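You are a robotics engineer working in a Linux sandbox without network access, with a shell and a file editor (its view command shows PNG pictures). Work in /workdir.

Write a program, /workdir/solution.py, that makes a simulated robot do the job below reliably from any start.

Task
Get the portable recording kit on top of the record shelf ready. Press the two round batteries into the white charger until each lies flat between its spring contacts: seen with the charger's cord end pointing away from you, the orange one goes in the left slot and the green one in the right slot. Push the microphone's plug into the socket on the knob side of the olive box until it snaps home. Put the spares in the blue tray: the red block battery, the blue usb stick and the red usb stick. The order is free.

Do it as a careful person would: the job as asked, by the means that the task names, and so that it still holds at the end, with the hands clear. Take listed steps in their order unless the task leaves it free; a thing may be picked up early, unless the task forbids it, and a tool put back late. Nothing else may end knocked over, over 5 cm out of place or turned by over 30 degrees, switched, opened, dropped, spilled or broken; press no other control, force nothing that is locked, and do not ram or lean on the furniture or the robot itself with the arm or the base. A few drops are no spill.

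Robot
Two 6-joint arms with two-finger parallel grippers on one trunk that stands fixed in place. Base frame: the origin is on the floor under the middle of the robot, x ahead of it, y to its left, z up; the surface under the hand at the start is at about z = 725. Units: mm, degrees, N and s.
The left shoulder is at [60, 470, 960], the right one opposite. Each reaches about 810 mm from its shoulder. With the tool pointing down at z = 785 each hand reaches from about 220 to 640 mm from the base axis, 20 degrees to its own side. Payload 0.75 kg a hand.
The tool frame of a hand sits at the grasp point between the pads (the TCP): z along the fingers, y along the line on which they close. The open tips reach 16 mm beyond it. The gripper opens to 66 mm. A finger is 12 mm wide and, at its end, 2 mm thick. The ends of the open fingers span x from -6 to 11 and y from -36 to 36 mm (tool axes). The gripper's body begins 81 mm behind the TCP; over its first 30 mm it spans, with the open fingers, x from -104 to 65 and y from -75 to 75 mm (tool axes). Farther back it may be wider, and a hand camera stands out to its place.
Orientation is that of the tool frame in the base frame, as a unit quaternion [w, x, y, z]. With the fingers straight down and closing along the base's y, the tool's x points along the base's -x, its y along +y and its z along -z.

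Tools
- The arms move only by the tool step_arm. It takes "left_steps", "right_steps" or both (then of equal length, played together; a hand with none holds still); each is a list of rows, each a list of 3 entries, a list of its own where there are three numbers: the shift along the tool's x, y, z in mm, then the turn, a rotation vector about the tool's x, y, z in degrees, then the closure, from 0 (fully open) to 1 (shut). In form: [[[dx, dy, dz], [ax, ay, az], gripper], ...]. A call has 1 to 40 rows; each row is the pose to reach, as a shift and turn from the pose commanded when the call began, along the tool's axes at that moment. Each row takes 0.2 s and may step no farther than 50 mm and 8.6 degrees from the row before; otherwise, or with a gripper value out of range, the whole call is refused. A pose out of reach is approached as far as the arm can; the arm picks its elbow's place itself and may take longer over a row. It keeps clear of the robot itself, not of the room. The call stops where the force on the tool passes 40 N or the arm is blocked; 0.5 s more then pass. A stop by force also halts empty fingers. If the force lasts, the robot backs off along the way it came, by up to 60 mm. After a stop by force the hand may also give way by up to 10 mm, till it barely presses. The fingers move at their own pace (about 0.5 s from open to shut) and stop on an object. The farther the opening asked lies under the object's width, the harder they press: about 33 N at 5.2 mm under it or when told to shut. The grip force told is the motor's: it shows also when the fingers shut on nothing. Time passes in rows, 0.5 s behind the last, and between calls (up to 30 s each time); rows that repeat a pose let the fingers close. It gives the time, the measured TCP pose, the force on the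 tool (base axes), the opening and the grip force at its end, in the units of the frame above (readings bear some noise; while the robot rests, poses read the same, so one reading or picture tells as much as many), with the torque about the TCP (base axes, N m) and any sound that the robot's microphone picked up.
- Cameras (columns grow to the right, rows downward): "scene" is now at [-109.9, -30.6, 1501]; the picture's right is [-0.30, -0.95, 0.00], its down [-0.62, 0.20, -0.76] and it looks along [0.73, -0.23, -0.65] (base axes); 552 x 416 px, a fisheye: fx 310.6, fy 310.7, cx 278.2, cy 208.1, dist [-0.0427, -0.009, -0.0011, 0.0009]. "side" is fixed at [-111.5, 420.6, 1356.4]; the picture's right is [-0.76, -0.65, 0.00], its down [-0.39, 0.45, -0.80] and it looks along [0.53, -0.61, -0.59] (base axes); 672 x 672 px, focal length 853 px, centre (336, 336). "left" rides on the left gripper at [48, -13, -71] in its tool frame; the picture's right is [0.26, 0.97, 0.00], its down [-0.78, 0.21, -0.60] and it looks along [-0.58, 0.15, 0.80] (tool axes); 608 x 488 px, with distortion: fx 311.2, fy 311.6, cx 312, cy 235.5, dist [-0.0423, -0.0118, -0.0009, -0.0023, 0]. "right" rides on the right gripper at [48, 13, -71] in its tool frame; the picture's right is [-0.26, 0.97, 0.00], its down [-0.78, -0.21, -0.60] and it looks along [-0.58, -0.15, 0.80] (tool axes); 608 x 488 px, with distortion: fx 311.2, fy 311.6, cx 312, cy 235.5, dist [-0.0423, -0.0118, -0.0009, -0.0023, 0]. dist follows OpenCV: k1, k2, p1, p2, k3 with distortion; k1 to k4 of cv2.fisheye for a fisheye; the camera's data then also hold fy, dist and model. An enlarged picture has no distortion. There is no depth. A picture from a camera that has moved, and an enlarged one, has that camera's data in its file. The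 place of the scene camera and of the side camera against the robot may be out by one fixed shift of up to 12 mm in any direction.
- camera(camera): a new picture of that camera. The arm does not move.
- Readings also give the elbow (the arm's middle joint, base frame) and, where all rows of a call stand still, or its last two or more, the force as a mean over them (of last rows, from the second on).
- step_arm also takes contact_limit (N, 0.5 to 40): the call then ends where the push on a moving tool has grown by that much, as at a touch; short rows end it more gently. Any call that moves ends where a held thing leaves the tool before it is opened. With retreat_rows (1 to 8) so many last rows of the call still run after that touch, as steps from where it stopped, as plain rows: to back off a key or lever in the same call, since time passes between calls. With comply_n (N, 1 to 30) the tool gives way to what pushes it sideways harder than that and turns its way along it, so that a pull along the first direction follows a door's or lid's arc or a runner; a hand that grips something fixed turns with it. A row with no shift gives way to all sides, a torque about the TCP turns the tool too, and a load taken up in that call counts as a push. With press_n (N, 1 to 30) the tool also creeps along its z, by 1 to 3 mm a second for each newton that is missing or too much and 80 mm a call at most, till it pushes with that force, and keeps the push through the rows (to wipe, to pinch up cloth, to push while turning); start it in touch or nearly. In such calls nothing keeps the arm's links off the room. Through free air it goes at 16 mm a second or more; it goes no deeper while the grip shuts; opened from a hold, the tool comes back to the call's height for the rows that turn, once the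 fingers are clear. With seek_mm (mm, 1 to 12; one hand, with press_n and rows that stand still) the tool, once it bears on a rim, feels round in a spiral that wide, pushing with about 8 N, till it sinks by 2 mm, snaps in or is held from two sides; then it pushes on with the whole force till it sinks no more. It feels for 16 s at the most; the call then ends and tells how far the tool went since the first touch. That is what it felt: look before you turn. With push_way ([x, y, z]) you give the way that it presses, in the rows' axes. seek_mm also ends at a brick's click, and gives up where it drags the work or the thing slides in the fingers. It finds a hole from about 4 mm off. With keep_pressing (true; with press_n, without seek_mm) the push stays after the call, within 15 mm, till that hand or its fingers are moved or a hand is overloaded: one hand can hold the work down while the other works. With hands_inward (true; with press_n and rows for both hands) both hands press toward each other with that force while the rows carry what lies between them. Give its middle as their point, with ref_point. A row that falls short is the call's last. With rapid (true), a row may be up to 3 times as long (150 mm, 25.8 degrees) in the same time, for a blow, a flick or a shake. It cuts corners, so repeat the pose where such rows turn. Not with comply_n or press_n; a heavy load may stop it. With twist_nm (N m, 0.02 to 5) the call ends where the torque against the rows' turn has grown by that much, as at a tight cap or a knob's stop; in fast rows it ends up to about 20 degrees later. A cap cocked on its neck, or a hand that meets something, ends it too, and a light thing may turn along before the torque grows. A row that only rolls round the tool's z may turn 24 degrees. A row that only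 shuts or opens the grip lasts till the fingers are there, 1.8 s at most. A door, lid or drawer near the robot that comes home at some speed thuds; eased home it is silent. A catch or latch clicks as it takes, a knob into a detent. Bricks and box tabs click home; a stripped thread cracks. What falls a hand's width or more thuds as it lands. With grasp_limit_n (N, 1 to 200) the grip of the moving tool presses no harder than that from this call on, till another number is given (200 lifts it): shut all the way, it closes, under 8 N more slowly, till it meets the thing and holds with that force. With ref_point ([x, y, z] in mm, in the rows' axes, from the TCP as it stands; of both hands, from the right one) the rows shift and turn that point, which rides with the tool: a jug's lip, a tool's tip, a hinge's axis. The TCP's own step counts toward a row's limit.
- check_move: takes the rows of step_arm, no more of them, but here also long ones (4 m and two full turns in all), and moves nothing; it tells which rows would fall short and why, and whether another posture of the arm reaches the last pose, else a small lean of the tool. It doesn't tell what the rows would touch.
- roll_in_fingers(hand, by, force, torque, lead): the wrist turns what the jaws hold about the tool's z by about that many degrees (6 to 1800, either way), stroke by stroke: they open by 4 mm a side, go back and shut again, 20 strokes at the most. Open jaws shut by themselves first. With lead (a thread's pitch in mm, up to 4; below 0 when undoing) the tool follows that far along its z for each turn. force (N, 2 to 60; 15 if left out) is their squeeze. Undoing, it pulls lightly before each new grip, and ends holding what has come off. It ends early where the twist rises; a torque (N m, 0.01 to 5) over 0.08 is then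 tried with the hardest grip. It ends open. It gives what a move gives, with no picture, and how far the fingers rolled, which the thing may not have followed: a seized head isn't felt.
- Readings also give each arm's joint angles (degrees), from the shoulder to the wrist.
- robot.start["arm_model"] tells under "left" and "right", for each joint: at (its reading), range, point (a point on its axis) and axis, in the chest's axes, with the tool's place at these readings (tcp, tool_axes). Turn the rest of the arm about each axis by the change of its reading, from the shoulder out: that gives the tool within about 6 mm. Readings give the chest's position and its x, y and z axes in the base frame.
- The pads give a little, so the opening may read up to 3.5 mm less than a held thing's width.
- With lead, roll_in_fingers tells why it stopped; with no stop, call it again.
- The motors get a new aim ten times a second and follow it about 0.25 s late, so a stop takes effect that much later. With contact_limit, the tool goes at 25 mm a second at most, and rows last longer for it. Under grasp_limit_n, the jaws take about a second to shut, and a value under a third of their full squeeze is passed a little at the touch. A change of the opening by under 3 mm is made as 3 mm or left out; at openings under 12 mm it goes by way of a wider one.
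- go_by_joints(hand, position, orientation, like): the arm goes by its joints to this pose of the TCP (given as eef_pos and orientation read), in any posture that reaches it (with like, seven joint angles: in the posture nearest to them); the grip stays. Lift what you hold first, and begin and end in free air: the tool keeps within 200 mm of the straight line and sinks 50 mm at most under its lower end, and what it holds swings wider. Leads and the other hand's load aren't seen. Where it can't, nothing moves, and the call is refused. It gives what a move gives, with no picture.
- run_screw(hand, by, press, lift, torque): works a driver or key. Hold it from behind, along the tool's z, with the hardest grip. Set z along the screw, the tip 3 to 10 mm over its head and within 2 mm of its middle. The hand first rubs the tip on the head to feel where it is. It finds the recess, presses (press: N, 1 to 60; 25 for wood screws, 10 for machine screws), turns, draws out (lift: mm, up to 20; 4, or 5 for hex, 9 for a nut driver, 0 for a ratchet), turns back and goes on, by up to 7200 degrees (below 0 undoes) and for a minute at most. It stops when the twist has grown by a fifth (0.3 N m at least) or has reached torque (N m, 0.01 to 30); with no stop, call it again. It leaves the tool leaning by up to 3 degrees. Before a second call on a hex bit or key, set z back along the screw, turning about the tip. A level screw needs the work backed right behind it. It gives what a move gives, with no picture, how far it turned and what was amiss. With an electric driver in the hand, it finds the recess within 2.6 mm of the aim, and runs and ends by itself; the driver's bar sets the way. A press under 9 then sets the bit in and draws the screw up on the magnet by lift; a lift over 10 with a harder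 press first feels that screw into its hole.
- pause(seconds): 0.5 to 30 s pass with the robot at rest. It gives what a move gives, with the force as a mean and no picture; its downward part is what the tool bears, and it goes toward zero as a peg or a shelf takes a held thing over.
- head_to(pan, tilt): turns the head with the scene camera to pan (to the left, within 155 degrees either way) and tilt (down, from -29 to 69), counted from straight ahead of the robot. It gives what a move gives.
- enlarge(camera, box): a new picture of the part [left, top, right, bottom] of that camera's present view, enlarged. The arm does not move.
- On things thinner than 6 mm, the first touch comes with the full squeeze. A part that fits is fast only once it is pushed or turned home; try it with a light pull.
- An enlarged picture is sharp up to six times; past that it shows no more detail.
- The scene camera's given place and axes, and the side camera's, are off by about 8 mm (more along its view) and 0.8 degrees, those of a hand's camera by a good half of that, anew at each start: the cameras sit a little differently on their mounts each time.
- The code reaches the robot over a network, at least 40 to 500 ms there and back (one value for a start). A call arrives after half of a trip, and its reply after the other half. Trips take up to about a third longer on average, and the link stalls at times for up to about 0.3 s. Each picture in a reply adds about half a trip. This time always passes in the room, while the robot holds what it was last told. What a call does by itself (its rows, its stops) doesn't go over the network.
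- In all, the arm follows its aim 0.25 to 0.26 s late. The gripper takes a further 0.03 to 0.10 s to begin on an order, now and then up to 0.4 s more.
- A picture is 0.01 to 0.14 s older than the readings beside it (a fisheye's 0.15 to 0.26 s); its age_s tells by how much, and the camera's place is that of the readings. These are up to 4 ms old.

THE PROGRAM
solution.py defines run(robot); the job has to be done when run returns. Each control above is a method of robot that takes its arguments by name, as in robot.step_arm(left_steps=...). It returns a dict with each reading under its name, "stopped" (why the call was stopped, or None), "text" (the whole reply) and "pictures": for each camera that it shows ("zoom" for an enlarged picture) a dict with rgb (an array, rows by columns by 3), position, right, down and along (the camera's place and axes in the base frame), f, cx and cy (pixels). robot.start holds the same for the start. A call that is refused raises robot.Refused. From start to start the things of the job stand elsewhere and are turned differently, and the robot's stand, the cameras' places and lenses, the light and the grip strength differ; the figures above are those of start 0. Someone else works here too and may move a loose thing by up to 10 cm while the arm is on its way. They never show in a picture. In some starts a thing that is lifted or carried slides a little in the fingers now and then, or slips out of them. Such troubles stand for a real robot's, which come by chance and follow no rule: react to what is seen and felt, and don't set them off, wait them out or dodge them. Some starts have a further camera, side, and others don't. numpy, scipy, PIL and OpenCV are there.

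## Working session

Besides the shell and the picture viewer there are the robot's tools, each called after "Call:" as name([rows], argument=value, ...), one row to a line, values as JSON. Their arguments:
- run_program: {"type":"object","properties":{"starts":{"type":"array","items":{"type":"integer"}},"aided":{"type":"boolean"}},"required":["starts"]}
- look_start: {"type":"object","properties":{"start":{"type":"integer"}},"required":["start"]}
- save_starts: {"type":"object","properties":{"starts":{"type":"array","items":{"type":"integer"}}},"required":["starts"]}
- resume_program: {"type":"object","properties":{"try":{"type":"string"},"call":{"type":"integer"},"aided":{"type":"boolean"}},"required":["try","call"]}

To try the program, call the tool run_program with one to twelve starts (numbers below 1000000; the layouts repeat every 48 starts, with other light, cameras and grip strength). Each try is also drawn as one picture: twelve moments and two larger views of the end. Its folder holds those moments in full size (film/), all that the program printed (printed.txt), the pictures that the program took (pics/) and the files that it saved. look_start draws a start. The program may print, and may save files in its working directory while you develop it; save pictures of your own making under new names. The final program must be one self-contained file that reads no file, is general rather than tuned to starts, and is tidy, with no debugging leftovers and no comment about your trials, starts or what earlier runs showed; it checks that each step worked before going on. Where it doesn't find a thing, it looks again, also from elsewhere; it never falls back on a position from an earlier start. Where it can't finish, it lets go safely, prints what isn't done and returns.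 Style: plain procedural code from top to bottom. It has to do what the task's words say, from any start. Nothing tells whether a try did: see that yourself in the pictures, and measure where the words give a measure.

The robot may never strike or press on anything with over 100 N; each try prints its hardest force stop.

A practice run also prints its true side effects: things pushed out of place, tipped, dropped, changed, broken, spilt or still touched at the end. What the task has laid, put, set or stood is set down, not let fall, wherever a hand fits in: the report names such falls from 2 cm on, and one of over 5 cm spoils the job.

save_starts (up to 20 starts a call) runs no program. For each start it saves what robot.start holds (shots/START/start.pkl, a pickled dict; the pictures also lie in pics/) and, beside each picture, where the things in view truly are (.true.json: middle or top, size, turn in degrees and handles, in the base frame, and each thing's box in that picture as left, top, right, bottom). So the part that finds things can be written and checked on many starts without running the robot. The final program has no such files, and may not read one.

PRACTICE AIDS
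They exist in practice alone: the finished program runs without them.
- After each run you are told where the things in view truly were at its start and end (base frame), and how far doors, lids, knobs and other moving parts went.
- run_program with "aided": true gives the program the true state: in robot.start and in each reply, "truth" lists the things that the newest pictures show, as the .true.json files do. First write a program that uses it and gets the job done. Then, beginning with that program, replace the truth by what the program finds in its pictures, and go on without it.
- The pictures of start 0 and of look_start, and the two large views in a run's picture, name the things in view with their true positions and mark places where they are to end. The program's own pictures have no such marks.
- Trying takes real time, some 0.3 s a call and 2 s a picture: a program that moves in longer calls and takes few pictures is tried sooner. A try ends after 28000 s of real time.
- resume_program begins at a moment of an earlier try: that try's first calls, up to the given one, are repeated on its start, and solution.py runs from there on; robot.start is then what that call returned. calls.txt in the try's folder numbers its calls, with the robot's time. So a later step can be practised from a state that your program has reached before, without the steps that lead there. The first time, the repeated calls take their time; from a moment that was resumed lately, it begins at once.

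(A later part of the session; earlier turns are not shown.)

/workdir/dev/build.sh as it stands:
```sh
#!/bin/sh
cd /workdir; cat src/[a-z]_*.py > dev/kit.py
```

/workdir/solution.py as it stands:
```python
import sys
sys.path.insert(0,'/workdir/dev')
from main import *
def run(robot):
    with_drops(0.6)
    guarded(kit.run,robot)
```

Call:
run_program(starts=[56,59,62,70,75,81,83], aided=true)

```text
start 56: the program ran to its end; ended at 873 s after 346 calls; force stops 1, the hardest at 40 N; side effects: none; picture: runs/055_start56/film.png
truly, at the start (base frame, mm): rechargeable battery middle [262.0, -183.0, 732.0], turned 102.0 degrees; first charger slot top [449.0, -107.0, 743.0], turned 90.0 degrees; rechargeable battery middle [348.0, -192.0, 732.0], turned 92.0 degrees; second charger slot top [411.0, -107.0, 743.0], turned 90.0 degrees; usb stick middle [351.0, 90.0, 729.0], turned 90.0 degrees; blue battery tray middle [497.0, 164.0, 732.0], turned -75.0 degrees; usb stick middle [571.0, 20.0, 729.0], turned 90.0 degrees; block battery middle [357.0, 150.0, 749.0], turned 78.0 degrees; microphone plug middle [358.0, -250.0, 731.0], turned 90.0 degrees; interface input socket middle [457.0, -214.0, 748.0], turned -90.0 degrees; interface gain knob middle [449.0, -250.0, 748.0], turned to 135.0 degrees (shut 0.0, open 270.0); interface volume knob middle [449.0, -330.0, 753.0], turned to 135.0 degrees (shut 0.0, open 270.0); battery charger middle [430.0, -100.0, 739.0], turned 180.0 degrees; olive audio interface middle [520.0, -280.0, 751.0], turned -90.0 degrees; microphone cord middle [419.0, -372.0, 742.0]; charger mains cord middle [542.0, -165.0, 729.0]
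truly, at the end (base frame, mm): rechargeable battery middle [447.0, -111.0, 750.0], turned -90.0 degrees; first charger slot top [448.0, -110.0, 743.0], turned 90.0 degrees; rechargeable battery middle [410.0, -111.0, 750.0], turned 90.0 degrees; second charger slot top [410.0, -110.0, 743.0], turned 90.0 degrees; usb stick middle [491.0, 196.0, 733.0], turned 105.0 degrees; blue battery tray middle [500.0, 162.0, 732.0], turned -75.0 degrees; usb stick middle [506.0, 130.0, 733.0], turned 104.0 degrees; block battery middle [513.0, 163.0, 753.0], turned 0.0 degrees; microphone plug middle [440.0, -211.0, 748.0], turned -86.0 degrees; interface input socket middle [459.0, -210.0, 748.0], turned -86.0 degrees; microphone cord middle [402.0, -378.0, 740.0]; headphones middle [450.0, 360.0, 762.0], turned 90.0 degrees; interface volume knob middle [459.0, -326.0, 752.0], turned to 135.0 degrees (shut 0.0, open 270.0); interface gain knob middle [453.0, -246.0, 748.0], turned to 135.0 degrees (shut 0.0, open 270.0); olive audio interface middle [527.0, -272.0, 751.0], turned -86.0 degrees; microphone middle [521.0, -515.0, 744.0], turned 87.0 degrees
truly, parts that move: interface gain knob turns from 0 (shut) to 270 (open) degrees: 135 at the start, 135 to 135 on the way, 135 at the end; interface volume knob turns from 0 (shut) to 270 (open) degrees: 135 at the start, 135 to 135 on the way, 135 at the end
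86 DROP orange battery row 11 16 [ 425. -118.  792.]
87 the arm was stopped: let go for practice
165 DROP block battery row 13 27 [435. 148. 801.]
166 the arm was stopped: let go for practice
284 DROP plug row 26 40 [ 444. -252.  797.]
285 the arm was stopped: let go for practice
346 The recording kit is ready.

start 59: the program ran to its end; ended at 714 s after 355 calls; force stops 0; side effects: none; picture: runs/055_start59/film.png
truly, at the start (base frame, mm): rechargeable battery middle [301.0, -107.0, 732.0], turned 67.0 degrees; first charger slot top [449.0, -57.0, 743.0], turned 90.0 degrees; rechargeable battery middle [279.0, -12.0, 732.0], turned -150.0 degrees; second charger slot top [411.0, -57.0, 743.0], turned 90.0 degrees; usb stick middle [351.0, 140.0, 729.0], turned 90.0 degrees; blue battery tray middle [469.0, 183.0, 732.0], turned -76.0 degrees; usb stick middle [571.0, 70.0, 729.0], turned 90.0 degrees; block battery middle [351.0, 84.0, 749.0], turned 26.0 degrees; microphone plug middle [358.0, -200.0, 731.0], turned 90.0 degrees; interface input socket middle [457.0, -164.0, 748.0], turned -90.0 degrees; interface gain knob middle [449.0, -200.0, 748.0], turned to 135.0 degrees (shut 0.0, open 270.0); interface volume knob middle [449.0, -280.0, 753.0], turned to 135.0 degrees (shut 0.0, open 270.0); microphone cord middle [419.0, -322.0, 742.0]; olive audio interface middle [520.0, -230.0, 751.0], turned -90.0 degrees; battery charger middle [430.0, -50.0, 739.0], turned -180.0 degrees; charger mains cord middle [542.0, -115.0, 729.0]
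truly, at the end (base frame, mm): rechargeable battery middle [448.0, -60.0, 750.0], turned -89.0 degrees; first charger slot top [448.0, -59.0, 743.0], turned 91.0 degrees; rechargeable battery middle [412.0, -60.0, 750.0], turned -89.0 degrees; second charger slot top [411.0, -60.0, 743.0], turned 91.0 degrees; usb stick middle [480.0, 147.0, 733.0], turned -76.0 degrees; blue battery tray middle [472.0, 181.0, 732.0], turned -76.0 degrees; usb stick middle [463.0, 214.0, 733.0], turned 104.0 degrees; block battery middle [458.0, 164.0, 753.0], turned -161.0 degrees; microphone plug middle [436.0, -166.0, 747.0], turned -88.0 degrees; interface input socket middle [456.0, -166.0, 747.0], turned -88.0 degrees; microphone cord middle [401.0, -330.0, 740.0]; headphones middle [450.0, 410.0, 762.0], turned 90.0 degrees; interface volume knob middle [450.0, -282.0, 752.0], turned to 135.0 degrees (shut 0.0, open 270.0); interface gain knob middle [448.0, -202.0, 747.0], turned to 135.0 degrees (shut 0.0, open 270.0); microphone middle [521.0, -465.0, 744.0], turned 87.0 degrees; olive audio interface middle [520.0, -230.0, 751.0], turned -88.0 degrees
truly, parts that move: interface gain knob turns from 0 (shut) to 270 (open) degrees: 135 at the start, 135 to 135 on the way, 135 at the end; interface volume knob turns from 0 (shut) to 270 (open) degrees: 135 at the start, 135 to 135 on the way, 135 at the end
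60 DROP red usb stick row 4 18 [558.  98. 764.]
61 the arm was stopped: let go for practice
135 DROP green battery row 25 26 [411. -63. 796.]
136 the arm was stopped: let go for practice
190 DROP blue usb stick row 11 40 [381. 143. 789.]
191 the arm was stopped: let go for practice
237 DROP block battery row 37 40 [462. 159. 799.]
238 the arm was stopped: let go for practice
286 DROP plug row 21 40 [ 427. -199.  791.]
287 the arm was stopped: let go for practice
355 The recording kit is ready.

start 62: the program ran to its end; ended at 688 s after 307 calls; force stops 1, the hardest at 40 N; side effects: none; picture: runs/055_start62/film.png
truly, at the start (base frame, mm): rechargeable battery middle [327.0, -138.0, 732.0], turned 160.0 degrees; first charger slot top [499.0, -57.0, 743.0], turned 90.0 degrees; rechargeable battery middle [391.0, 25.0, 732.0], turned 157.0 degrees; second charger slot top [461.0, -57.0, 743.0], turned 90.0 degrees; usb stick middle [401.0, 140.0, 729.0], turned 90.0 degrees; blue battery tray middle [569.0, 169.0, 732.0], turned -153.0 degrees; usb stick middle [621.0, 70.0, 729.0], turned 90.0 degrees; block battery middle [348.0, 172.0, 749.0], turned -67.0 degrees; microphone plug middle [408.0, -200.0, 731.0], turned 90.0 degrees; interface input socket middle [507.0, -164.0, 748.0], turned -90.0 degrees; battery charger middle [480.0, -50.0, 739.0], turned 180.0 degrees; interface gain knob middle [499.0, -200.0, 748.0], turned to 135.0 degrees (shut 0.0, open 270.0); interface volume knob middle [499.0, -280.0, 753.0], turned to 135.0 degrees (shut 0.0, open 270.0); microphone cord middle [469.0, -322.0, 742.0]; olive audio interface middle [570.0, -230.0, 751.0], turned -90.0 degrees; charger mains cord middle [592.0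, -115.0, 729.0]
truly, at the end (base frame, mm): rechargeable battery middle [494.0, -60.0, 750.0], turned -89.0 degrees; first charger slot top [492.0, -60.0, 743.0], turned 91.0 degrees; rechargeable battery middle [456.0, -60.0, 750.0], turned 91.0 degrees; second charger slot top [455.0, -61.0, 743.0], turned 91.0 degrees; usb stick middle [604.0, 183.0, 733.0], turned -152.0 degrees; blue battery tray middle [572.0, 167.0, 732.0], turned -153.0 degrees; usb stick middle [547.0, 154.0, 733.0], turned 28.0 degrees; block battery middle [566.0, 179.0, 753.0], turned -64.0 degrees; microphone plug middle [487.0, -164.0, 748.0], turned -87.0 degrees; interface input socket middle [507.0, -163.0, 748.0], turned -87.0 degrees; microphone cord middle [451.0, -331.0, 740.0]; headphones middle [500.0, 410.0, 762.0], turned 90.0 degrees; interface volume knob middle [506.0, -280.0, 752.0], turned to 135.0 degrees (shut 0.0, open 270.0); interface gain knob middle [501.0, -200.0, 748.0], turned to 135.0 degrees (shut 0.0, open 270.0); microphone middle [571.0, -465.0, 744.0], turned 87.0 degrees; olive audio interface middle [574.0, -225.0, 751.0], turned -87.0 degrees
truly, parts that move: interface gain knob turns from 0 (shut) to 270 (open) degrees: 135 at the start, 135 to 135 on the way, 135 at the end; interface volume knob turns from 0 (shut) to 270 (open) degrees: 135 at the start, 135 to 135 on the way, 135 at the end
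122 DROP blue usb stick row 18 30 [528. 158. 774.]
123 the arm was stopped: let go for practice
307 The recording kit is ready.

start 70: the program ran to its end; ended at 716 s after 333 calls; force stops 1, the hardest at 40 N; side effects: none; picture: runs/055_start70/film.png
truly, at the start (base frame, mm): rechargeable battery middle [294.0, 51.0, 732.0], turned 162.0 degrees; first charger slot top [449.0, -57.0, 743.0], turned 90.0 degrees; rechargeable battery middle [286.0, -18.0, 732.0], turned 137.0 degrees; second charger slot top [411.0, -57.0, 743.0], turned 90.0 degrees; usb stick middle [351.0, 140.0, 729.0], turned 90.0 degrees; blue battery tray middle [523.0, 181.0, 732.0], turned -177.0 degrees; usb stick middle [571.0, 70.0, 729.0], turned 90.0 degrees; block battery middle [342.0, -26.0, 749.0], turned 117.0 degrees; microphone plug middle [358.0, -200.0, 731.0], turned 90.0 degrees; interface input socket middle [457.0, -164.0, 748.0], turned -90.0 degrees; interface gain knob middle [449.0, -200.0, 748.0], turned to 135.0 degrees (shut 0.0, open 270.0); battery charger middle [430.0, -50.0, 739.0], turned 180.0 degrees; interface volume knob middle [449.0, -280.0, 753.0], turned to 135.0 degrees (shut 0.0, open 270.0); olive audio interface middle [520.0, -230.0, 751.0], turned -90.0 degrees; charger mains cord middle [542.0, -115.0, 729.0]; microphone cord middle [419.0, -322.0, 742.0]
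truly, at the end (base frame, mm): rechargeable battery middle [448.0, -62.0, 750.0], turned 91.0 degrees; first charger slot top [449.0, -61.0, 743.0], turned 90.0 degrees; rechargeable battery middle [411.0, -62.0, 750.0], turned 90.0 degrees; second charger slot top [411.0, -61.0, 743.0], turned 90.0 degrees; usb stick middle [551.0, 184.0, 733.0], turned -177.0 degrees; blue battery tray middle [523.0, 181.0, 732.0], turned -177.0 degrees; usb stick middle [488.0, 179.0, 733.0], turned 3.0 degrees; block battery middle [516.0, 169.0, 753.0], turned 92.0 degrees; microphone plug middle [435.0, -163.0, 748.0], turned -86.0 degrees; interface input socket middle [455.0, -162.0, 748.0], turned -86.0 degrees; microphone cord middle [400.0, -329.0, 740.0]; headphones middle [450.0, 410.0, 762.0], turned 90.0 degrees; interface volume knob middle [454.0, -278.0, 752.0], turned to 135.0 degrees (shut 0.0, open 270.0); interface gain knob middle [449.0, -198.0, 748.0], turned to 135.0 degrees (shut 0.0, open 270.0); microphone middle [521.0, -465.0, 744.0], turned 87.0 degrees; olive audio interface middle [522.0, -224.0, 751.0], turned -86.0 degrees
truly, parts that move: interface gain knob turns from 0 (shut) to 270 (open) degrees: 135 at the start, 135 to 135 on the way, 135 at the end; interface volume knob turns from 0 (shut) to 270 (open) degrees: 135 at the start, 135 to 135 on the way, 135 at the end
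58 DROP red usb stick row 13 38 [539. 120. 779.]
59 the arm was stopped: let go for practice
73 the red usb stick has been moved
134 DROP green battery row 3 15 [284. -22. 788.]
135 the arm was stopped: let go for practice
259 DROP plug row 33 40 [ 470. -197.  815.]
260 the arm was stopped: let go for practice
333 The recording kit is ready.

start 75: the program ran to its end; ended at 577 s after 264 calls; force stops 1, the hardest at 40 N; side effects: none; picture: runs/055_start75/film.png
truly, at the start (base frame, mm): rechargeable battery middle [293.0, 32.0, 732.0], turned -131.0 degrees; first charger slot top [449.0, -57.0, 743.0], turned 90.0 degrees; rechargeable battery middle [274.0, -85.0, 732.0], turned 91.0 degrees; second charger slot top [411.0, -57.0, 743.0], turned 90.0 degrees; usb stick middle [351.0, 140.0, 729.0], turned 90.0 degrees; blue battery tray middle [527.0, 187.0, 732.0], turned -173.0 degrees; usb stick middle [571.0, 70.0, 729.0], turned 90.0 degrees; block battery middle [279.0, 152.0, 749.0], turned 101.0 degrees; microphone plug middle [358.0, -200.0, 731.0], turned 90.0 degrees; interface input socket middle [457.0, -164.0, 748.0], turned -90.0 degrees; interface gain knob middle [449.0, -200.0, 748.0], turned to 135.0 degrees (shut 0.0, open 270.0); battery charger middle [430.0, -50.0, 739.0], turned 180.0 degrees; headphones middle [450.0, 410.0, 762.0], turned 90.0 degrees; interface volume knob middle [449.0, -280.0, 753.0], turned to 135.0 degrees (shut 0.0, open 270.0); microphone cord middle [419.0, -322.0, 742.0]; olive audio interface middle [520.0, -230.0, 751.0], turned -90.0 degrees
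truly, at the end (base frame, mm): rechargeable battery middle [450.0, -58.0, 750.0], turned 90.0 degrees; first charger slot top [449.0, -57.0, 743.0], turned 90.0 degrees; rechargeable battery middle [411.0, -56.0, 750.0], turned -90.0 degrees; second charger slot top [411.0, -57.0, 743.0], turned 90.0 degrees; usb stick middle [493.0, 182.0, 733.0], turned -173.0 degrees; blue battery tray middle [528.0, 186.0, 732.0], turned -173.0 degrees; usb stick middle [552.0, 207.0, 733.0], turned 6.0 degrees; block battery middle [522.0, 186.0, 753.0], turned -83.0 degrees; microphone plug middle [439.0, -162.0, 748.0], turned -86.0 degrees; interface input socket middle [459.0, -161.0, 748.0], turned -86.0 degrees; microphone cord middle [402.0, -329.0, 740.0]; headphones middle [450.0, 410.0, 762.0], turned 90.0 degrees; interface volume knob middle [458.0, -277.0, 752.0], turned to 135.0 degrees (shut 0.0, open 270.0); interface gain knob middle [453.0, -197.0, 748.0], turned to 135.0 degrees (shut 0.0, open 270.0); microphone middle [521.0, -465.0, 744.0], turned 87.0 degrees; olive audio interface middle [526.0, -223.0, 751.0], turned -86.0 degrees
truly, parts that move: interface gain knob turns from 0 (shut) to 270 (open) degrees: 135 at the start, 135 to 135 on the way, 135 at the end; interface volume knob turns from 0 (shut) to 270 (open) degrees: 135 at the start, 135 to 135 on the way, 135 at the end
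59 DROP red usb stick row 37 40 [557. 212. 776.]
60 the arm was stopped: let go for practice
83 DROP orange battery row 28 30 [450. -62. 796.]
84 the arm was stopped: let go for practice
264 The recording kit is ready.

start 81: the program ran to its end; ended at 743 s after 373 calls; force stops 1, the hardest at 40 N; side effects: none; picture: runs/055_start81/film.png
truly, at the start (base frame, mm): rechargeable battery middle [357.0, 7.0, 732.0], turned 116.0 degrees; first charger slot top [449.0, -57.0, 743.0], turned 90.0 degrees; rechargeable battery middle [350.0, -116.0, 732.0], turned 0.0 degrees; second charger slot top [411.0, -57.0, 743.0], turned 90.0 degrees; usb stick middle [351.0, 140.0, 729.0], turned 90.0 degrees; blue battery tray middle [465.0, 191.0, 732.0], turned 150.0 degrees; usb stick middle [571.0, 70.0, 729.0], turned 90.0 degrees; block battery middle [272.0, 91.0, 749.0], turned 80.0 degrees; microphone plug middle [358.0, -200.0, 731.0], turned 90.0 degrees; interface input socket middle [457.0, -164.0, 748.0], turned -90.0 degrees; battery charger middle [430.0, -50.0, 739.0], turned 180.0 degrees; interface gain knob middle [449.0, -200.0, 748.0], turned to 135.0 degrees (shut 0.0, open 270.0); headphones middle [450.0, 410.0, 762.0], turned 90.0 degrees; interface volume knob middle [449.0, -280.0, 753.0], turned to 135.0 degrees (shut 0.0, open 270.0); microphone cord middle [419.0, -322.0, 742.0]; olive audio interface middle [520.0, -230.0, 751.0], turned -90.0 degrees
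truly, at the end (base frame, mm): rechargeable battery middle [450.0, -61.0, 750.0], turned 90.0 degrees; first charger slot top [449.0, -62.0, 743.0], turned 90.0 degrees; rechargeable battery middle [412.0, -62.0, 750.0], turned 90.0 degrees; second charger slot top [411.0, -62.0, 743.0], turned 90.0 degrees; usb stick middle [434.0, 207.0, 733.0], turned 150.0 degrees; blue battery tray middle [465.0, 191.0, 732.0], turned 150.0 degrees; usb stick middle [495.0, 173.0, 733.0], turned -31.0 degrees; block battery middle [478.0, 198.0, 753.0], turned 59.0 degrees; microphone plug middle [436.0, -164.0, 748.0], turned -86.0 degrees; interface input socket middle [456.0, -163.0, 748.0], turned -86.0 degrees; microphone cord middle [403.0, -328.0, 741.0]; headphones middle [450.0, 410.0, 762.0], turned 90.0 degrees; interface volume knob middle [456.0, -279.0, 752.0], turned to 135.0 degrees (shut 0.0, open 270.0); interface gain knob middle [450.0, -199.0, 748.0], turned to 135.0 degrees (shut 0.0, open 270.0); microphone middle [521.0, -465.0, 744.0], turned 87.0 degrees; olive audio interface middle [523.0, -224.0, 751.0], turned -86.0 degrees
truly, parts that move: interface gain knob turns from 0 (shut) to 270 (open) degrees: 135 at the start, 135 to 135 on the way, 135 at the end; interface volume knob turns from 0 (shut) to 270 (open) degrees: 135 at the start, 135 to 135 on the way, 135 at the end
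60 DROP red usb stick row 11 19 [516. 137. 774.]
61 the arm was stopped: let go for practice
100 the orange battery has been moved
113 DROP orange battery row 10 40 [312.   2. 775.]
114 the arm was stopped: let go for practice
230 DROP block battery row 8 18 [372. 130. 798.]
231 the arm was stopped: let go for practice
305 DROP plug row 9 40 [ 384. -201.  777.]
306 the arm was stopped: let go for practice
373 The recording kit is ready.

start 83: the program ran to its end; ended at 783 s after 385 calls; force stops 1, the hardest at 40 N; side effects: none; picture: runs/055_start83/film.png
truly, at the start (base frame, mm): rechargeable battery middle [332.0, -48.0, 732.0], turned -149.0 degrees; first charger slot top [449.0, -7.0, 743.0], turned 90.0 degrees; rechargeable battery middle [289.0, 175.0, 732.0], turned 119.0 degrees; second charger slot top [411.0, -7.0, 743.0], turned 90.0 degrees; usb stick middle [351.0, 190.0, 729.0], turned 90.0 degrees; blue battery tray middle [502.0, 224.0, 732.0], turned -42.0 degrees; usb stick middle [571.0, 120.0, 729.0], turned 90.0 degrees; block battery middle [348.0, 18.0, 749.0], turned -168.0 degrees; microphone plug middle [358.0, -150.0, 731.0], turned 90.0 degrees; interface input socket middle [457.0, -114.0, 748.0], turned -90.0 degrees; interface gain knob middle [449.0, -150.0, 748.0], turned to 135.0 degrees (shut 0.0, open 270.0); battery charger middle [430.0, 0.0, 739.0], turned 180.0 degrees; interface volume knob middle [449.0, -230.0, 753.0], turned to 135.0 degrees (shut 0.0, open 270.0); olive audio interface middle [520.0, -180.0, 751.0], turned -90.0 degrees; microphone cord middle [419.0, -272.0, 742.0]; charger mains cord middle [542.0, -65.0, 729.0]
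truly, at the end (base frame, mm): rechargeable battery middle [446.0, -12.0, 750.0], turned -91.0 degrees; first charger slot top [445.0, -12.0, 743.0], turned 89.0 degrees; rechargeable battery middle [409.0, -12.0, 750.0], turned -91.0 degrees; second charger slot top [407.0, -12.0, 743.0], turned 89.0 degrees; usb stick middle [389.0, 297.0, 733.0], turned -42.0 degrees; blue battery tray middle [415.0, 274.0, 732.0], turned -42.0 degrees; usb stick middle [444.0, 249.0, 733.0], turned -41.0 degrees; block battery middle [415.0, 273.0, 742.0], turned 47.0 degrees; microphone plug middle [436.0, -114.0, 748.0], turned -86.0 degrees; interface input socket middle [456.0, -113.0, 748.0], turned -86.0 degrees; microphone cord middle [402.0, -279.0, 740.0]; headphones middle [450.0, 460.0, 762.0], turned 90.0 degrees; interface volume knob middle [456.0, -229.0, 752.0], turned to 135.0 degrees (shut 0.0, open 270.0); microphone middle [521.0, -415.0, 744.0], turned 87.0 degrees; interface gain knob middle [450.0, -149.0, 748.0], turned to 135.0 degrees (shut 0.0, open 270.0); olive audio interface middle [523.0, -174.0, 751.0], turned -86.0 degrees
truly, parts that move: interface gain knob turns from 0 (shut) to 270 (open) degrees: 135 at the start, 135 to 135 on the way, 135 at the end; interface volume knob turns from 0 (shut) to 270 (open) degrees: 135 at the start, 135 to 135 on the way, 135 at the end
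59 DROP red usb stick row 15 17 [513. 184. 776.]
60 the arm was stopped: let go for practice
107 DROP orange battery row 12 24 [392. -27. 789.]
108 the arm was stopped: let go for practice
162 DROP blue usb stick row 8 15 [376. 252. 774.]
163 the arm was stopped: let go for practice
242 DROP block battery row 26 40 [411. 151. 798.]
243 the arm was stopped: let go for practice
314 DROP plug row 23 40 [ 431. -149.  788.]
315 the arm was stopped: let go for practice
385 The recording kit is ready.
```

```bash
cd /workdir && sh dev/build.sh && cp dev/kit.py solution.py && wc -l solution.py && python3 -c "import ast;ast.parse(open('solution.py').read())" && grep -n "truth\|open(\|import " solution.py | head -30
```

```text
1789 solution.py
7:from itertools import islice, product
9:import cv2
10:import numpy as np
11:from scipy.spatial.transform import Rotation
```

```bash
cd /workdir && sed -n 1,420p solution.py
```

```text
"""Gets the recording kit ready: batteries into the charger, plug into the socket, spares into the tray.

The arms' readings are some degrees off, so the program first calibrates each arm and its camera on the
wood grain of the shelf. Things are then found by colour and fitted with their shapes, and every grasp,
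placement and push is aimed from a close look and checked afterwards. Units: mm, degrees, N.
"""
from itertools import islice, product

import cv2
import numpy as np
from scipy.spatial.transform import Rotation

UP = np.array([0.0, 0.0, 1.0])
JOINTS = [0, 1, 3, 4, 5, 6]                    # the readings' third joint is a dummy


class Failed(Exception):
    """A step that did not work."""


# ---------------------------------------------------------------- geometry

def turn(vector):
    """Rotation matrix of a rotation vector in degrees."""
    return cv2.Rodrigues(np.radians(np.asarray(vector, float)))[0]


def turn_of(matrix):
    return Rotation.from_matrix(matrix).as_rotvec(degrees=True)


def spin(yaw):
    return turn([0, 0, yaw])


def heading(vector):
    return np.degrees(np.arctan2(vector[1], vector[0]))


def wrap(angle, period=360):
    return (angle + period / 2) % period - period / 2


def unit(vector):
    return vector / np.linalg.norm(vector, axis=-1, keepdims=True)


def orthonormal(matrix):
    u, _, v = np.linalg.svd(matrix)
    return u @ v


def fingers_down(yaw, lean=0.0, roll=0.0):
    """Tool orientation whose camera looks towards `yaw`; `lean` swings the fingertips that way."""
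    return spin(yaw) @ turn([roll, 0, 0]) @ turn([0, -lean, 0]) @ np.diag([-1.0, 1.0, -1.0])


# ---------------------------------------------------------------- arms

# Friction holds a joint still while its command stays within a band: the band's usual middle and its width.
BAND_MIDDLE = np.array([0.0, -1.3, -0.45, 0.0, 0.05, 0.0])
BAND_WIDTH = np.array([0.28, 2.0, 0.9, 0.4, 0.4, 0.4])
GIVE = np.array([0.45, 0.38, 0.3, 0.38, 0.38, 0.38])         # degrees by which a joint gives under one N m
STRETCHED = 58                                               # elbow angle under which the arm counts as stretched
JOINT_LIMITS = np.array([[-150, -60, 28, -110, 14, -166], [150, 69, 160, 110, 120, 166]])


def make_arm(robot, name):
    """The state of one arm. Its joint vectors are kept as read; adding `offset` gives the true ones."""
    start = robot.start
    model = start["arm_model"][name]
    chest, origin = np.array(start["chest axes"]).T, np.array(start["chest position"])
    arm = dict(robot=robot, name=name, side=1 if name == "left" else -1, grip=0.0, band=BAND_MIDDLE.copy(),
               rest=np.array(model["at"])[JOINTS], offset=np.zeros(6), load=None, parked=False, sounds="",
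               points=np.array(model["point"])[JOINTS] @ chest.T + origin,
               axes=unit(np.array(model["axis"])[JOINTS] @ chest.T),
               tcp=chest @ model["tcp"] + origin, tool=orthonormal(chest @ np.array(model["tool_axes"]).T))
    place, axes = given_pose(start["pictures"][name])
    arm["given_mount"] = arm["mount"] = (arm["tool"].T @ (place - arm["tcp"]), arm["tool"].T @ axes)
    arm["command"], arm["adrift"] = arm["rest"].copy(), True
    take_readings(arm, start)
    return arm


def forward(arm, q):
    """TCP position, tool orientation and their Jacobian (per degree) at joint angles q."""
    rotation, shift, axes, points = np.eye(3), np.zeros(3), [], []
    for axis, point, angle in zip(arm["axes"], arm["points"], q - arm["rest"]):
        axes.append(rotation @ axis)
        points.append(rotation @ point + shift)
        step = turn(axis * angle)
        shift = shift + rotation @ (point - step @ point)
        rotation = rotation @ step
    position = rotation @ arm["tcp"] + shift
    axes = np.array(axes)
    return position, rotation @ arm["tool"], np.r_[np.radians(np.cross(axes, position - points).T), axes.T]


def inverse(arm, position, rotation, q):
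    """Joint angles near q that give the pose, or None."""
    weight = np.array([1, 1, 1, 3, 3, 3])
    for _ in range(30):
        now, facing, jacobian = forward(arm, q)
        error = np.r_[position - now, turn_of(rotation @ facing.T)] * weight
        if np.abs(error).max() < 0.01:
            return q
        jacobian = jacobian * weight[:, None]
        step = np.linalg.solve(jacobian.T @ jacobian + 0.002 * np.eye(6), jacobian.T @ error)
        q = q + step * min(1.0, 20 / np.abs(step).max())
    return None


def to_wrist(arm, position, rotation):
    """The line from the shoulder to the wrist of a tool pose."""
    return position - rotation[:, 2] * np.linalg.norm(arm["tcp"] - arm["points"][4]) - arm["points"][1]


def posture(arm, position, rotation, margin=0.0):
    """Joint angles, as read, that truly bring the tool to a pose with the elbow up; None if out of reach."""
    wrist = to_wrist(arm, position, rotation)
    if np.linalg.norm(wrist) > 602:
        return None
    bearing = -arm["side"] * heading(wrist)
    roll = wrap(-arm["side"] * (heading(wrist) - heading(np.cross(rotation[:, 1], UP))))
    q = inverse(arm, position, rotation, np.array([bearing, 35, 70, 0, 70, roll]))
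    if q is None:
        return None
    q = q - arm["offset"]
    q[5] = wrap(q[5])
    return q if np.all(q > JOINT_LIMITS[0] + margin) and np.all(q < JOINT_LIMITS[1] - margin) else None


def tool_pose(arm, q=None):
    """Where the tool truly is."""
    return forward(arm, (arm["q"] if q is None else q) + arm["offset"])[:2]


def take_readings(arm, reply):
    name = arm["name"]
    q = np.array(reply[name + "_joint angles"])[JOINTS]
    position, _, jacobian = forward(arm, q)
    # The position is read more finely than the joints are.
    fine = jacobian[:3].T @ np.linalg.solve(jacobian[:3] @ jacobian[:3].T + 10 * np.eye(3),
                                            reply[name + "_eef_pos"] - position)
    arm.update(q=q + fine, gap=reply[name + "_finger_gap"], sounds=arm["sounds"] + str(reply.get("heard") or ""))


def send(arm, commands):
    """Runs the arm through commanded joint vectors; a step too long for one row is split."""
    origin, frame, _ = forward(arm, arm["command"])
    rows, last = [], arm["command"]
    for command in commands:
        (p0, r0, _), (p1, r1, _) = forward(arm, last), forward(arm, command)
        parts = int(max(np.linalg.norm(p1 - p0) / 46, np.linalg.norm(turn_of(r0.T @ r1)) / 8)) + 1
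        rows += [last + (command - last) * part / parts for part in range(1, parts + 1)]
        last = command
    for first in range(0, len(rows), 40):
        steps = []
        for command in rows[first:first + 40]:
            position, rotation, _ = forward(arm, command)
            steps.append([(frame.T @ (position - origin)).tolist(), turn_of(frame.T @ rotation).tolist(), arm["grip"]])
        reply = arm["robot"].step_arm(**{arm["name"] + "_steps": steps})
        take_readings(arm, reply)
        arm["command"], origin, frame = command, position, rotation
        if reply["stopped"]:
            arm["command"], arm["band"], arm["adrift"] = arm["q"].copy(), BAND_MIDDLE.copy(), True
            break
    return reply


def anchor(arm, command):
    """Gives the arm an absolute command, so that the relative ones start from a known pose."""
    position, rotation, _ = forward(arm, command)
    x, y, z, w = Rotation.from_matrix(rotation).as_quat()
    reply = arm["robot"].go_by_joints(hand=arm["name"], position=position.tolist(), orientation=[w, x, y, z],
                                      like=np.insert(command, 2, 0).tolist())
    take_readings(arm, reply)
    arm["command"], arm["adrift"] = command, False
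    if reply["stopped"]:
        arm["command"], arm["adrift"] = arm["q"].copy(), True
    if reply["stopped"] or np.abs(command - arm["q"] - BAND_MIDDLE).max() > 3.5:
        raise Failed("the arm is blocked")


def drive(arm, commands):
    """Runs the arm through commands to their end.

    In a stretched arm the joints' friction alone can read as a force that stops the rows. The rest of the way is
    then gone by the joints, one short step at a time.
    """
    stopped = send(arm, commands + commands[-1:] * 2)["stopped"]
    if stopped:
        if "force" not in stopped or arm["q"][2] > STRETCHED:
            raise Failed("the arm was stopped: " + stopped)
        for command in commands[np.abs(np.array(commands) - arm["q"] - BAND_MIDDLE).sum(1).argmin():]:
            anchor(arm, command)


def learn_bands(arm, way):
    """A joint that has just moved sits at the edge of its friction band; any other one lies within it."""
    lead = arm["command"] - arm["q"]
    band = np.where(way != 0, lead - way * BAND_WIDTH / 2,
                    np.clip(arm["band"], lead - BAND_WIDTH / 2, lead + BAND_WIDTH / 2))
    arm["band"] = np.clip(band, BAND_MIDDLE - 1.2, BAND_MIDDLE + 1.2)


def follow(arm, path, learn=True):
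    """Takes the joints along a path, commanding each ahead by what its friction holds back."""
    command, reached, way, commands = arm["command"].copy(), arm["q"].copy(), np.zeros(6), []
    for q in path:
        moves = np.abs(q - reached) > 0.05
        way[moves] = np.sign(q - reached)[moves]
        reached[moves] = q[moves]
        command = np.where(moves, q + arm["band"] + way * BAND_WIDTH / 2, command)
        commands.append(command)
    drive(arm, commands)
    if learn:
        learn_bands(arm, way)


def point_jacobian(arm, point):
    """How a point of the tool frame moves with each joint, in mm per degree."""
    _, rotation, jacobian = forward(arm, arm["q"] + arm["offset"])
    return jacobian[:3] + np.radians(np.cross(jacobian[3:].T, rotation @ point).T)


def nudge(arm, shift, point, learn=True):
    """Shifts a point of the tool by a few millimetres. The command doesn't turn: small turns come in jerks."""
    at_point = point_jacobian(arm, point)
    origin, frame, jacobian = forward(arm, arm["command"])
    per_mm = np.linalg.inv(jacobian)[:, :3]
    slack = np.clip(arm["command"] - arm["q"] - arm["band"], -BAND_WIDTH / 2, BAND_WIDTH / 2)
    step, before = np.zeros(3), arm["q"].copy()
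    for _ in range(150):
        pull = slack + per_mm @ step
        miss = shift - at_point @ (pull - np.clip(pull, -BAND_WIDTH / 2, BAND_WIDTH / 2))
        if np.linalg.norm(miss) < 0.1:
            break
        step = step + 0.4 * miss
    command = inverse(arm, origin + step, frame, arm["command"])
    if command is None:
        raise Failed("a small move is out of reach")
    drive(arm, [command])
    if learn:
        moved = arm["q"] - before
        learn_bands(arm, np.sign(moved) * (np.abs(moved) > 0.15))


def relax(arm):
    """Takes the push off whatever the hand touches."""
    arm["band"] = BAND_MIDDLE.copy()
    send(arm, [arm["q"] + BAND_MIDDLE] * 3)


def bear(arm, point, force):
    """Pushes for a moment with a point of the tool. Each joint takes its share, so that the push goes straight."""
    lead = GIVE * np.degrees(point_jacobian(arm, point).T @ force) / 1000
    send(arm, [arm["command"] + lead * share for share in (0.35, 0.7, 1, 1, 1)])
    relax(arm)


def gentle(count):
    """Shares of a way, from 0 to 1 in so many steps, that start and end gently."""
    shares = np.linspace(0, 1, count + 1)
    return shares - 0.3 * np.sin(2 * np.pi * shares) / (2 * np.pi)


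def straight_path(arm, q, position, rotation, pace):
    """Joint path of a straight move that starts and ends gently; None if it leaves the arm's reach."""
    start, facing = tool_pose(arm, q)
    twist = turn_of(rotation @ facing.T)
    count = int(max(np.linalg.norm(position - start) / pace, np.linalg.norm(twist) / 6) * 1.3) + 1
    path = []
    for s in gentle(count)[1:]:
        q = inverse(arm, start + (position - start) * s, turn(twist * s) @ facing, q + arm["offset"])
        if q is None or q[2] < 19:
            return None
        q = q - arm["offset"]
        path.append(q)
    return path


def move(arm, position, rotation, pace, learn=True):
    path = straight_path(arm, arm["q"], position, rotation, pace)
    if path is None:
        raise Failed("a straight move is out of reach")
    follow(arm, path, learn)


def swing(arm, goal, floor):
    """Goes by the joints to a posture; on the way the TCP is kept above the height `floor`."""
    if goal is None:
        raise Failed("a pose is out of reach")
    if arm["adrift"]:
        anchor(arm, arm["q"] + arm["band"])
    start = arm["q"]
    (p0, _), (p1, _) = tool_pose(arm), tool_pose(arm, goal)
    count = int(max(np.linalg.norm(p1 - p0) / 24, np.abs(goal - start).max() / 5.5)) + 2
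    path = []
    for share in gentle(count)[1:]:
        q = start + (goal - start) * share
        position, _, jacobian = forward(arm, q + arm["offset"])
        lift = max(0.0, min(floor, p0[2], p1[2]) - position[2]) / jacobian[2, 1]
        path.append(q + lift * np.array([0, 1, 0, 0, -1, 0]))
    follow(arm, path)


def set_gap(arm, gap):
    """Opens or shuts the fingers to a gap, with the arm at rest."""
    grip = float(np.clip(1 - gap / 66, 0, 1))
    if grip != arm["grip"]:
        arm["grip"] = grip
        send(arm, [arm["command"]] * 2)


# ---------------------------------------------------------------- cameras

def given_pose(picture):
    return np.array(picture["position"], float), orthonormal(np.c_[picture["right"], picture["down"], picture["along"]])


def to_pixels(view, points):
    """Pixels (column, row) at which a view shows points of the base frame."""
    local = (points - view["place"]) @ view["axes"]
    depth = np.maximum(local[..., 2], 1e-3)
    x, y = local[..., 0] / depth, local[..., 1] / depth
    k1, k2, p1, p2, k3 = view["lens"]
    r2 = np.minimum(x * x + y * y, 2.2)
    k = 1 + r2 * (k1 + r2 * (k2 + r2 * k3))
    x, y = x * k + 2 * p1 * x * y + p2 * (r2 + 2 * x * x), y * k + p1 * (r2 + 2 * y * y) + 2 * p2 * x * y
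    return np.stack([x, y], -1) * view["focal"] + view["centre"]


def sample(image, pixels):
    pixels = np.clip(pixels, -5, 5000).astype(np.float32)
    return cv2.remap(image, pixels[..., 0], pixels[..., 1], cv2.INTER_LINEAR)


def place_view(view):
    """Sets a view's true camera pose from its joint angles and its arm's calibration."""
    arm = view["arm"]
    view["tcp"], view["tool"] = tool_pose(arm, view["q"])
    view["place"], view["axes"] = view["tcp"] + view["tool"] @ arm["mount"][0], view["tool"] @ arm["mount"][1]


def make_view(arm, picture):
    view = dict(arm=arm, rgb=picture["rgb"], gap=arm["gap"], lens=picture.get("dist", np.zeros(5)),
                focal=np.array([picture["f"], picture.get("fy", picture["f"])]),
                centre=np.array([picture["cx"], picture["cy"]]) - 0.5, wood=arm.get("wood"))
    place, axes = given_pose(picture)
    tool = axes @ arm["given_mount"][1].T
    q = inverse(arm, place - tool @ arm["given_mount"][0], tool, arm["q"])
    view["q"] = arm["q"] if q is None else q
    place_view(view)
    return view


def look(arm):
    view = make_view(arm, arm["robot"].camera(camera=arm["name"])["pictures"][arm["name"]])
    arm["view"] = view
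    return view


def look_closer(arm, point, span):
    """An enlarged view round a point, `span` pixels of the plain picture wide."""
    plain = dict(arm["view"], q=arm["q"])
    place_view(plain)
    half = np.array([span / 2, span * 0.4])
    middle = np.clip(to_pixels(plain, point), half, plain["rgb"].shape[1::-1] - half)
    box = [int(value) for value in np.r_[middle - half, middle + half]]
    return make_view(arm, arm["robot"].enlarge(camera=arm["name"], box=box)["pictures"]["zoom"])


# ---------------------------------------------------------------- calibration on the wood grain

MAP_CORNER = np.array([200.0, -540.0])         # the grain is compared on a 1 mm grid that starts here
MAP_SIZE = (500, 1080)
SHELF = 725.0                                  # rough height of the shelf; the calibration refines it
WOOD = (0.28, 0.48, 160.0)                     # rough tones of its wood
# Survey poses of the left arm, mirrored for the right one: x, y, z, yaw, lean, roll.
SURVEY = [(300, 130, 1000, 0, -22, 0), (340, 200, 880, 45, -15, -10), (390, 120, 850, 85, 0, 12),
          (360, 80, 900, 30, -22, 12), (370, 150, 840, -10, 8, -14), (380, 130, 960, -45, -20, 0),
          (390, 190, 840, -90, -15, 12), (430, 130, 860, -135, 5, -10), (440, 150, 900, -175, -10, 10),
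          (400, 200, 900, -100, 15, -8), (360, 230, 960, -20, -25, 0)]


def tones(view):
    """Log colour ratios (red to green, green to blue) and brightness of a view."""
    red, green, blue = cv2.split(cv2.GaussianBlur(view["rgb"].astype(np.float32), (0, 0), 0.8) + 6)
    return np.log(red / green), np.log(green / blue), np.maximum(np.maximum(red, green), blue)


def wood_tones(view):
    """The usual tones of the wood in a view."""
    warm, yellow, light = tones(view)
    wood = (np.abs(warm - 0.33) < 0.22) & (np.abs(yellow - 0.58) < 0.32) & (light > 70)
    return np.float32([np.median(tone[wood]) for tone in (warm, yellow, light)] if wood.sum() > 2000 else WOOD)


def chroma(view):
    """A view's tones, measured against those of the wood."""
    (warm, yellow, light), wood = tones(view), view["wood"]
    return warm - wood[0], yellow - wood[1], light / wood[2]


def bare_wood(view):
    """Mask of the pixels that show nothing but the shelf."""
    warm, yellow, light = chroma(view)
    level = cv2.GaussianBlur(np.log(light), (0, 0), 0.7)
    edge = np.hypot(cv2.Sobel(level, cv2.CV_32F, 1, 0), cv2.Sobel(level, cv2.CV_32F, 0, 1)) / 8
    mask = (np.abs(warm) < 0.12) & (np.abs(yellow) < 0.25) & (light > 0.4) & (edge < 0.035)
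    mask = cv2.morphologyEx(mask.astype(np.uint8), cv2.MORPH_OPEN, np.ones((9, 9), np.uint8))
    return cv2.erode(mask, np.ones((5, 5), np.uint8), borderType=cv2.BORDER_CONSTANT, borderValue=0)


def grain_map(view, height):
    """The grain that a view shows, laid on the map's grid and evened in contrast, and where it is valid."""
    grid = np.stack(np.broadcast_arrays(MAP_CORNER[0] + np.arange(MAP_SIZE[0])[None, :],
                                        MAP_CORNER[1] + np.arange(MAP_SIZE[1])[:, None], height), -1)
    pixels = to_pixels(view, grid)
```

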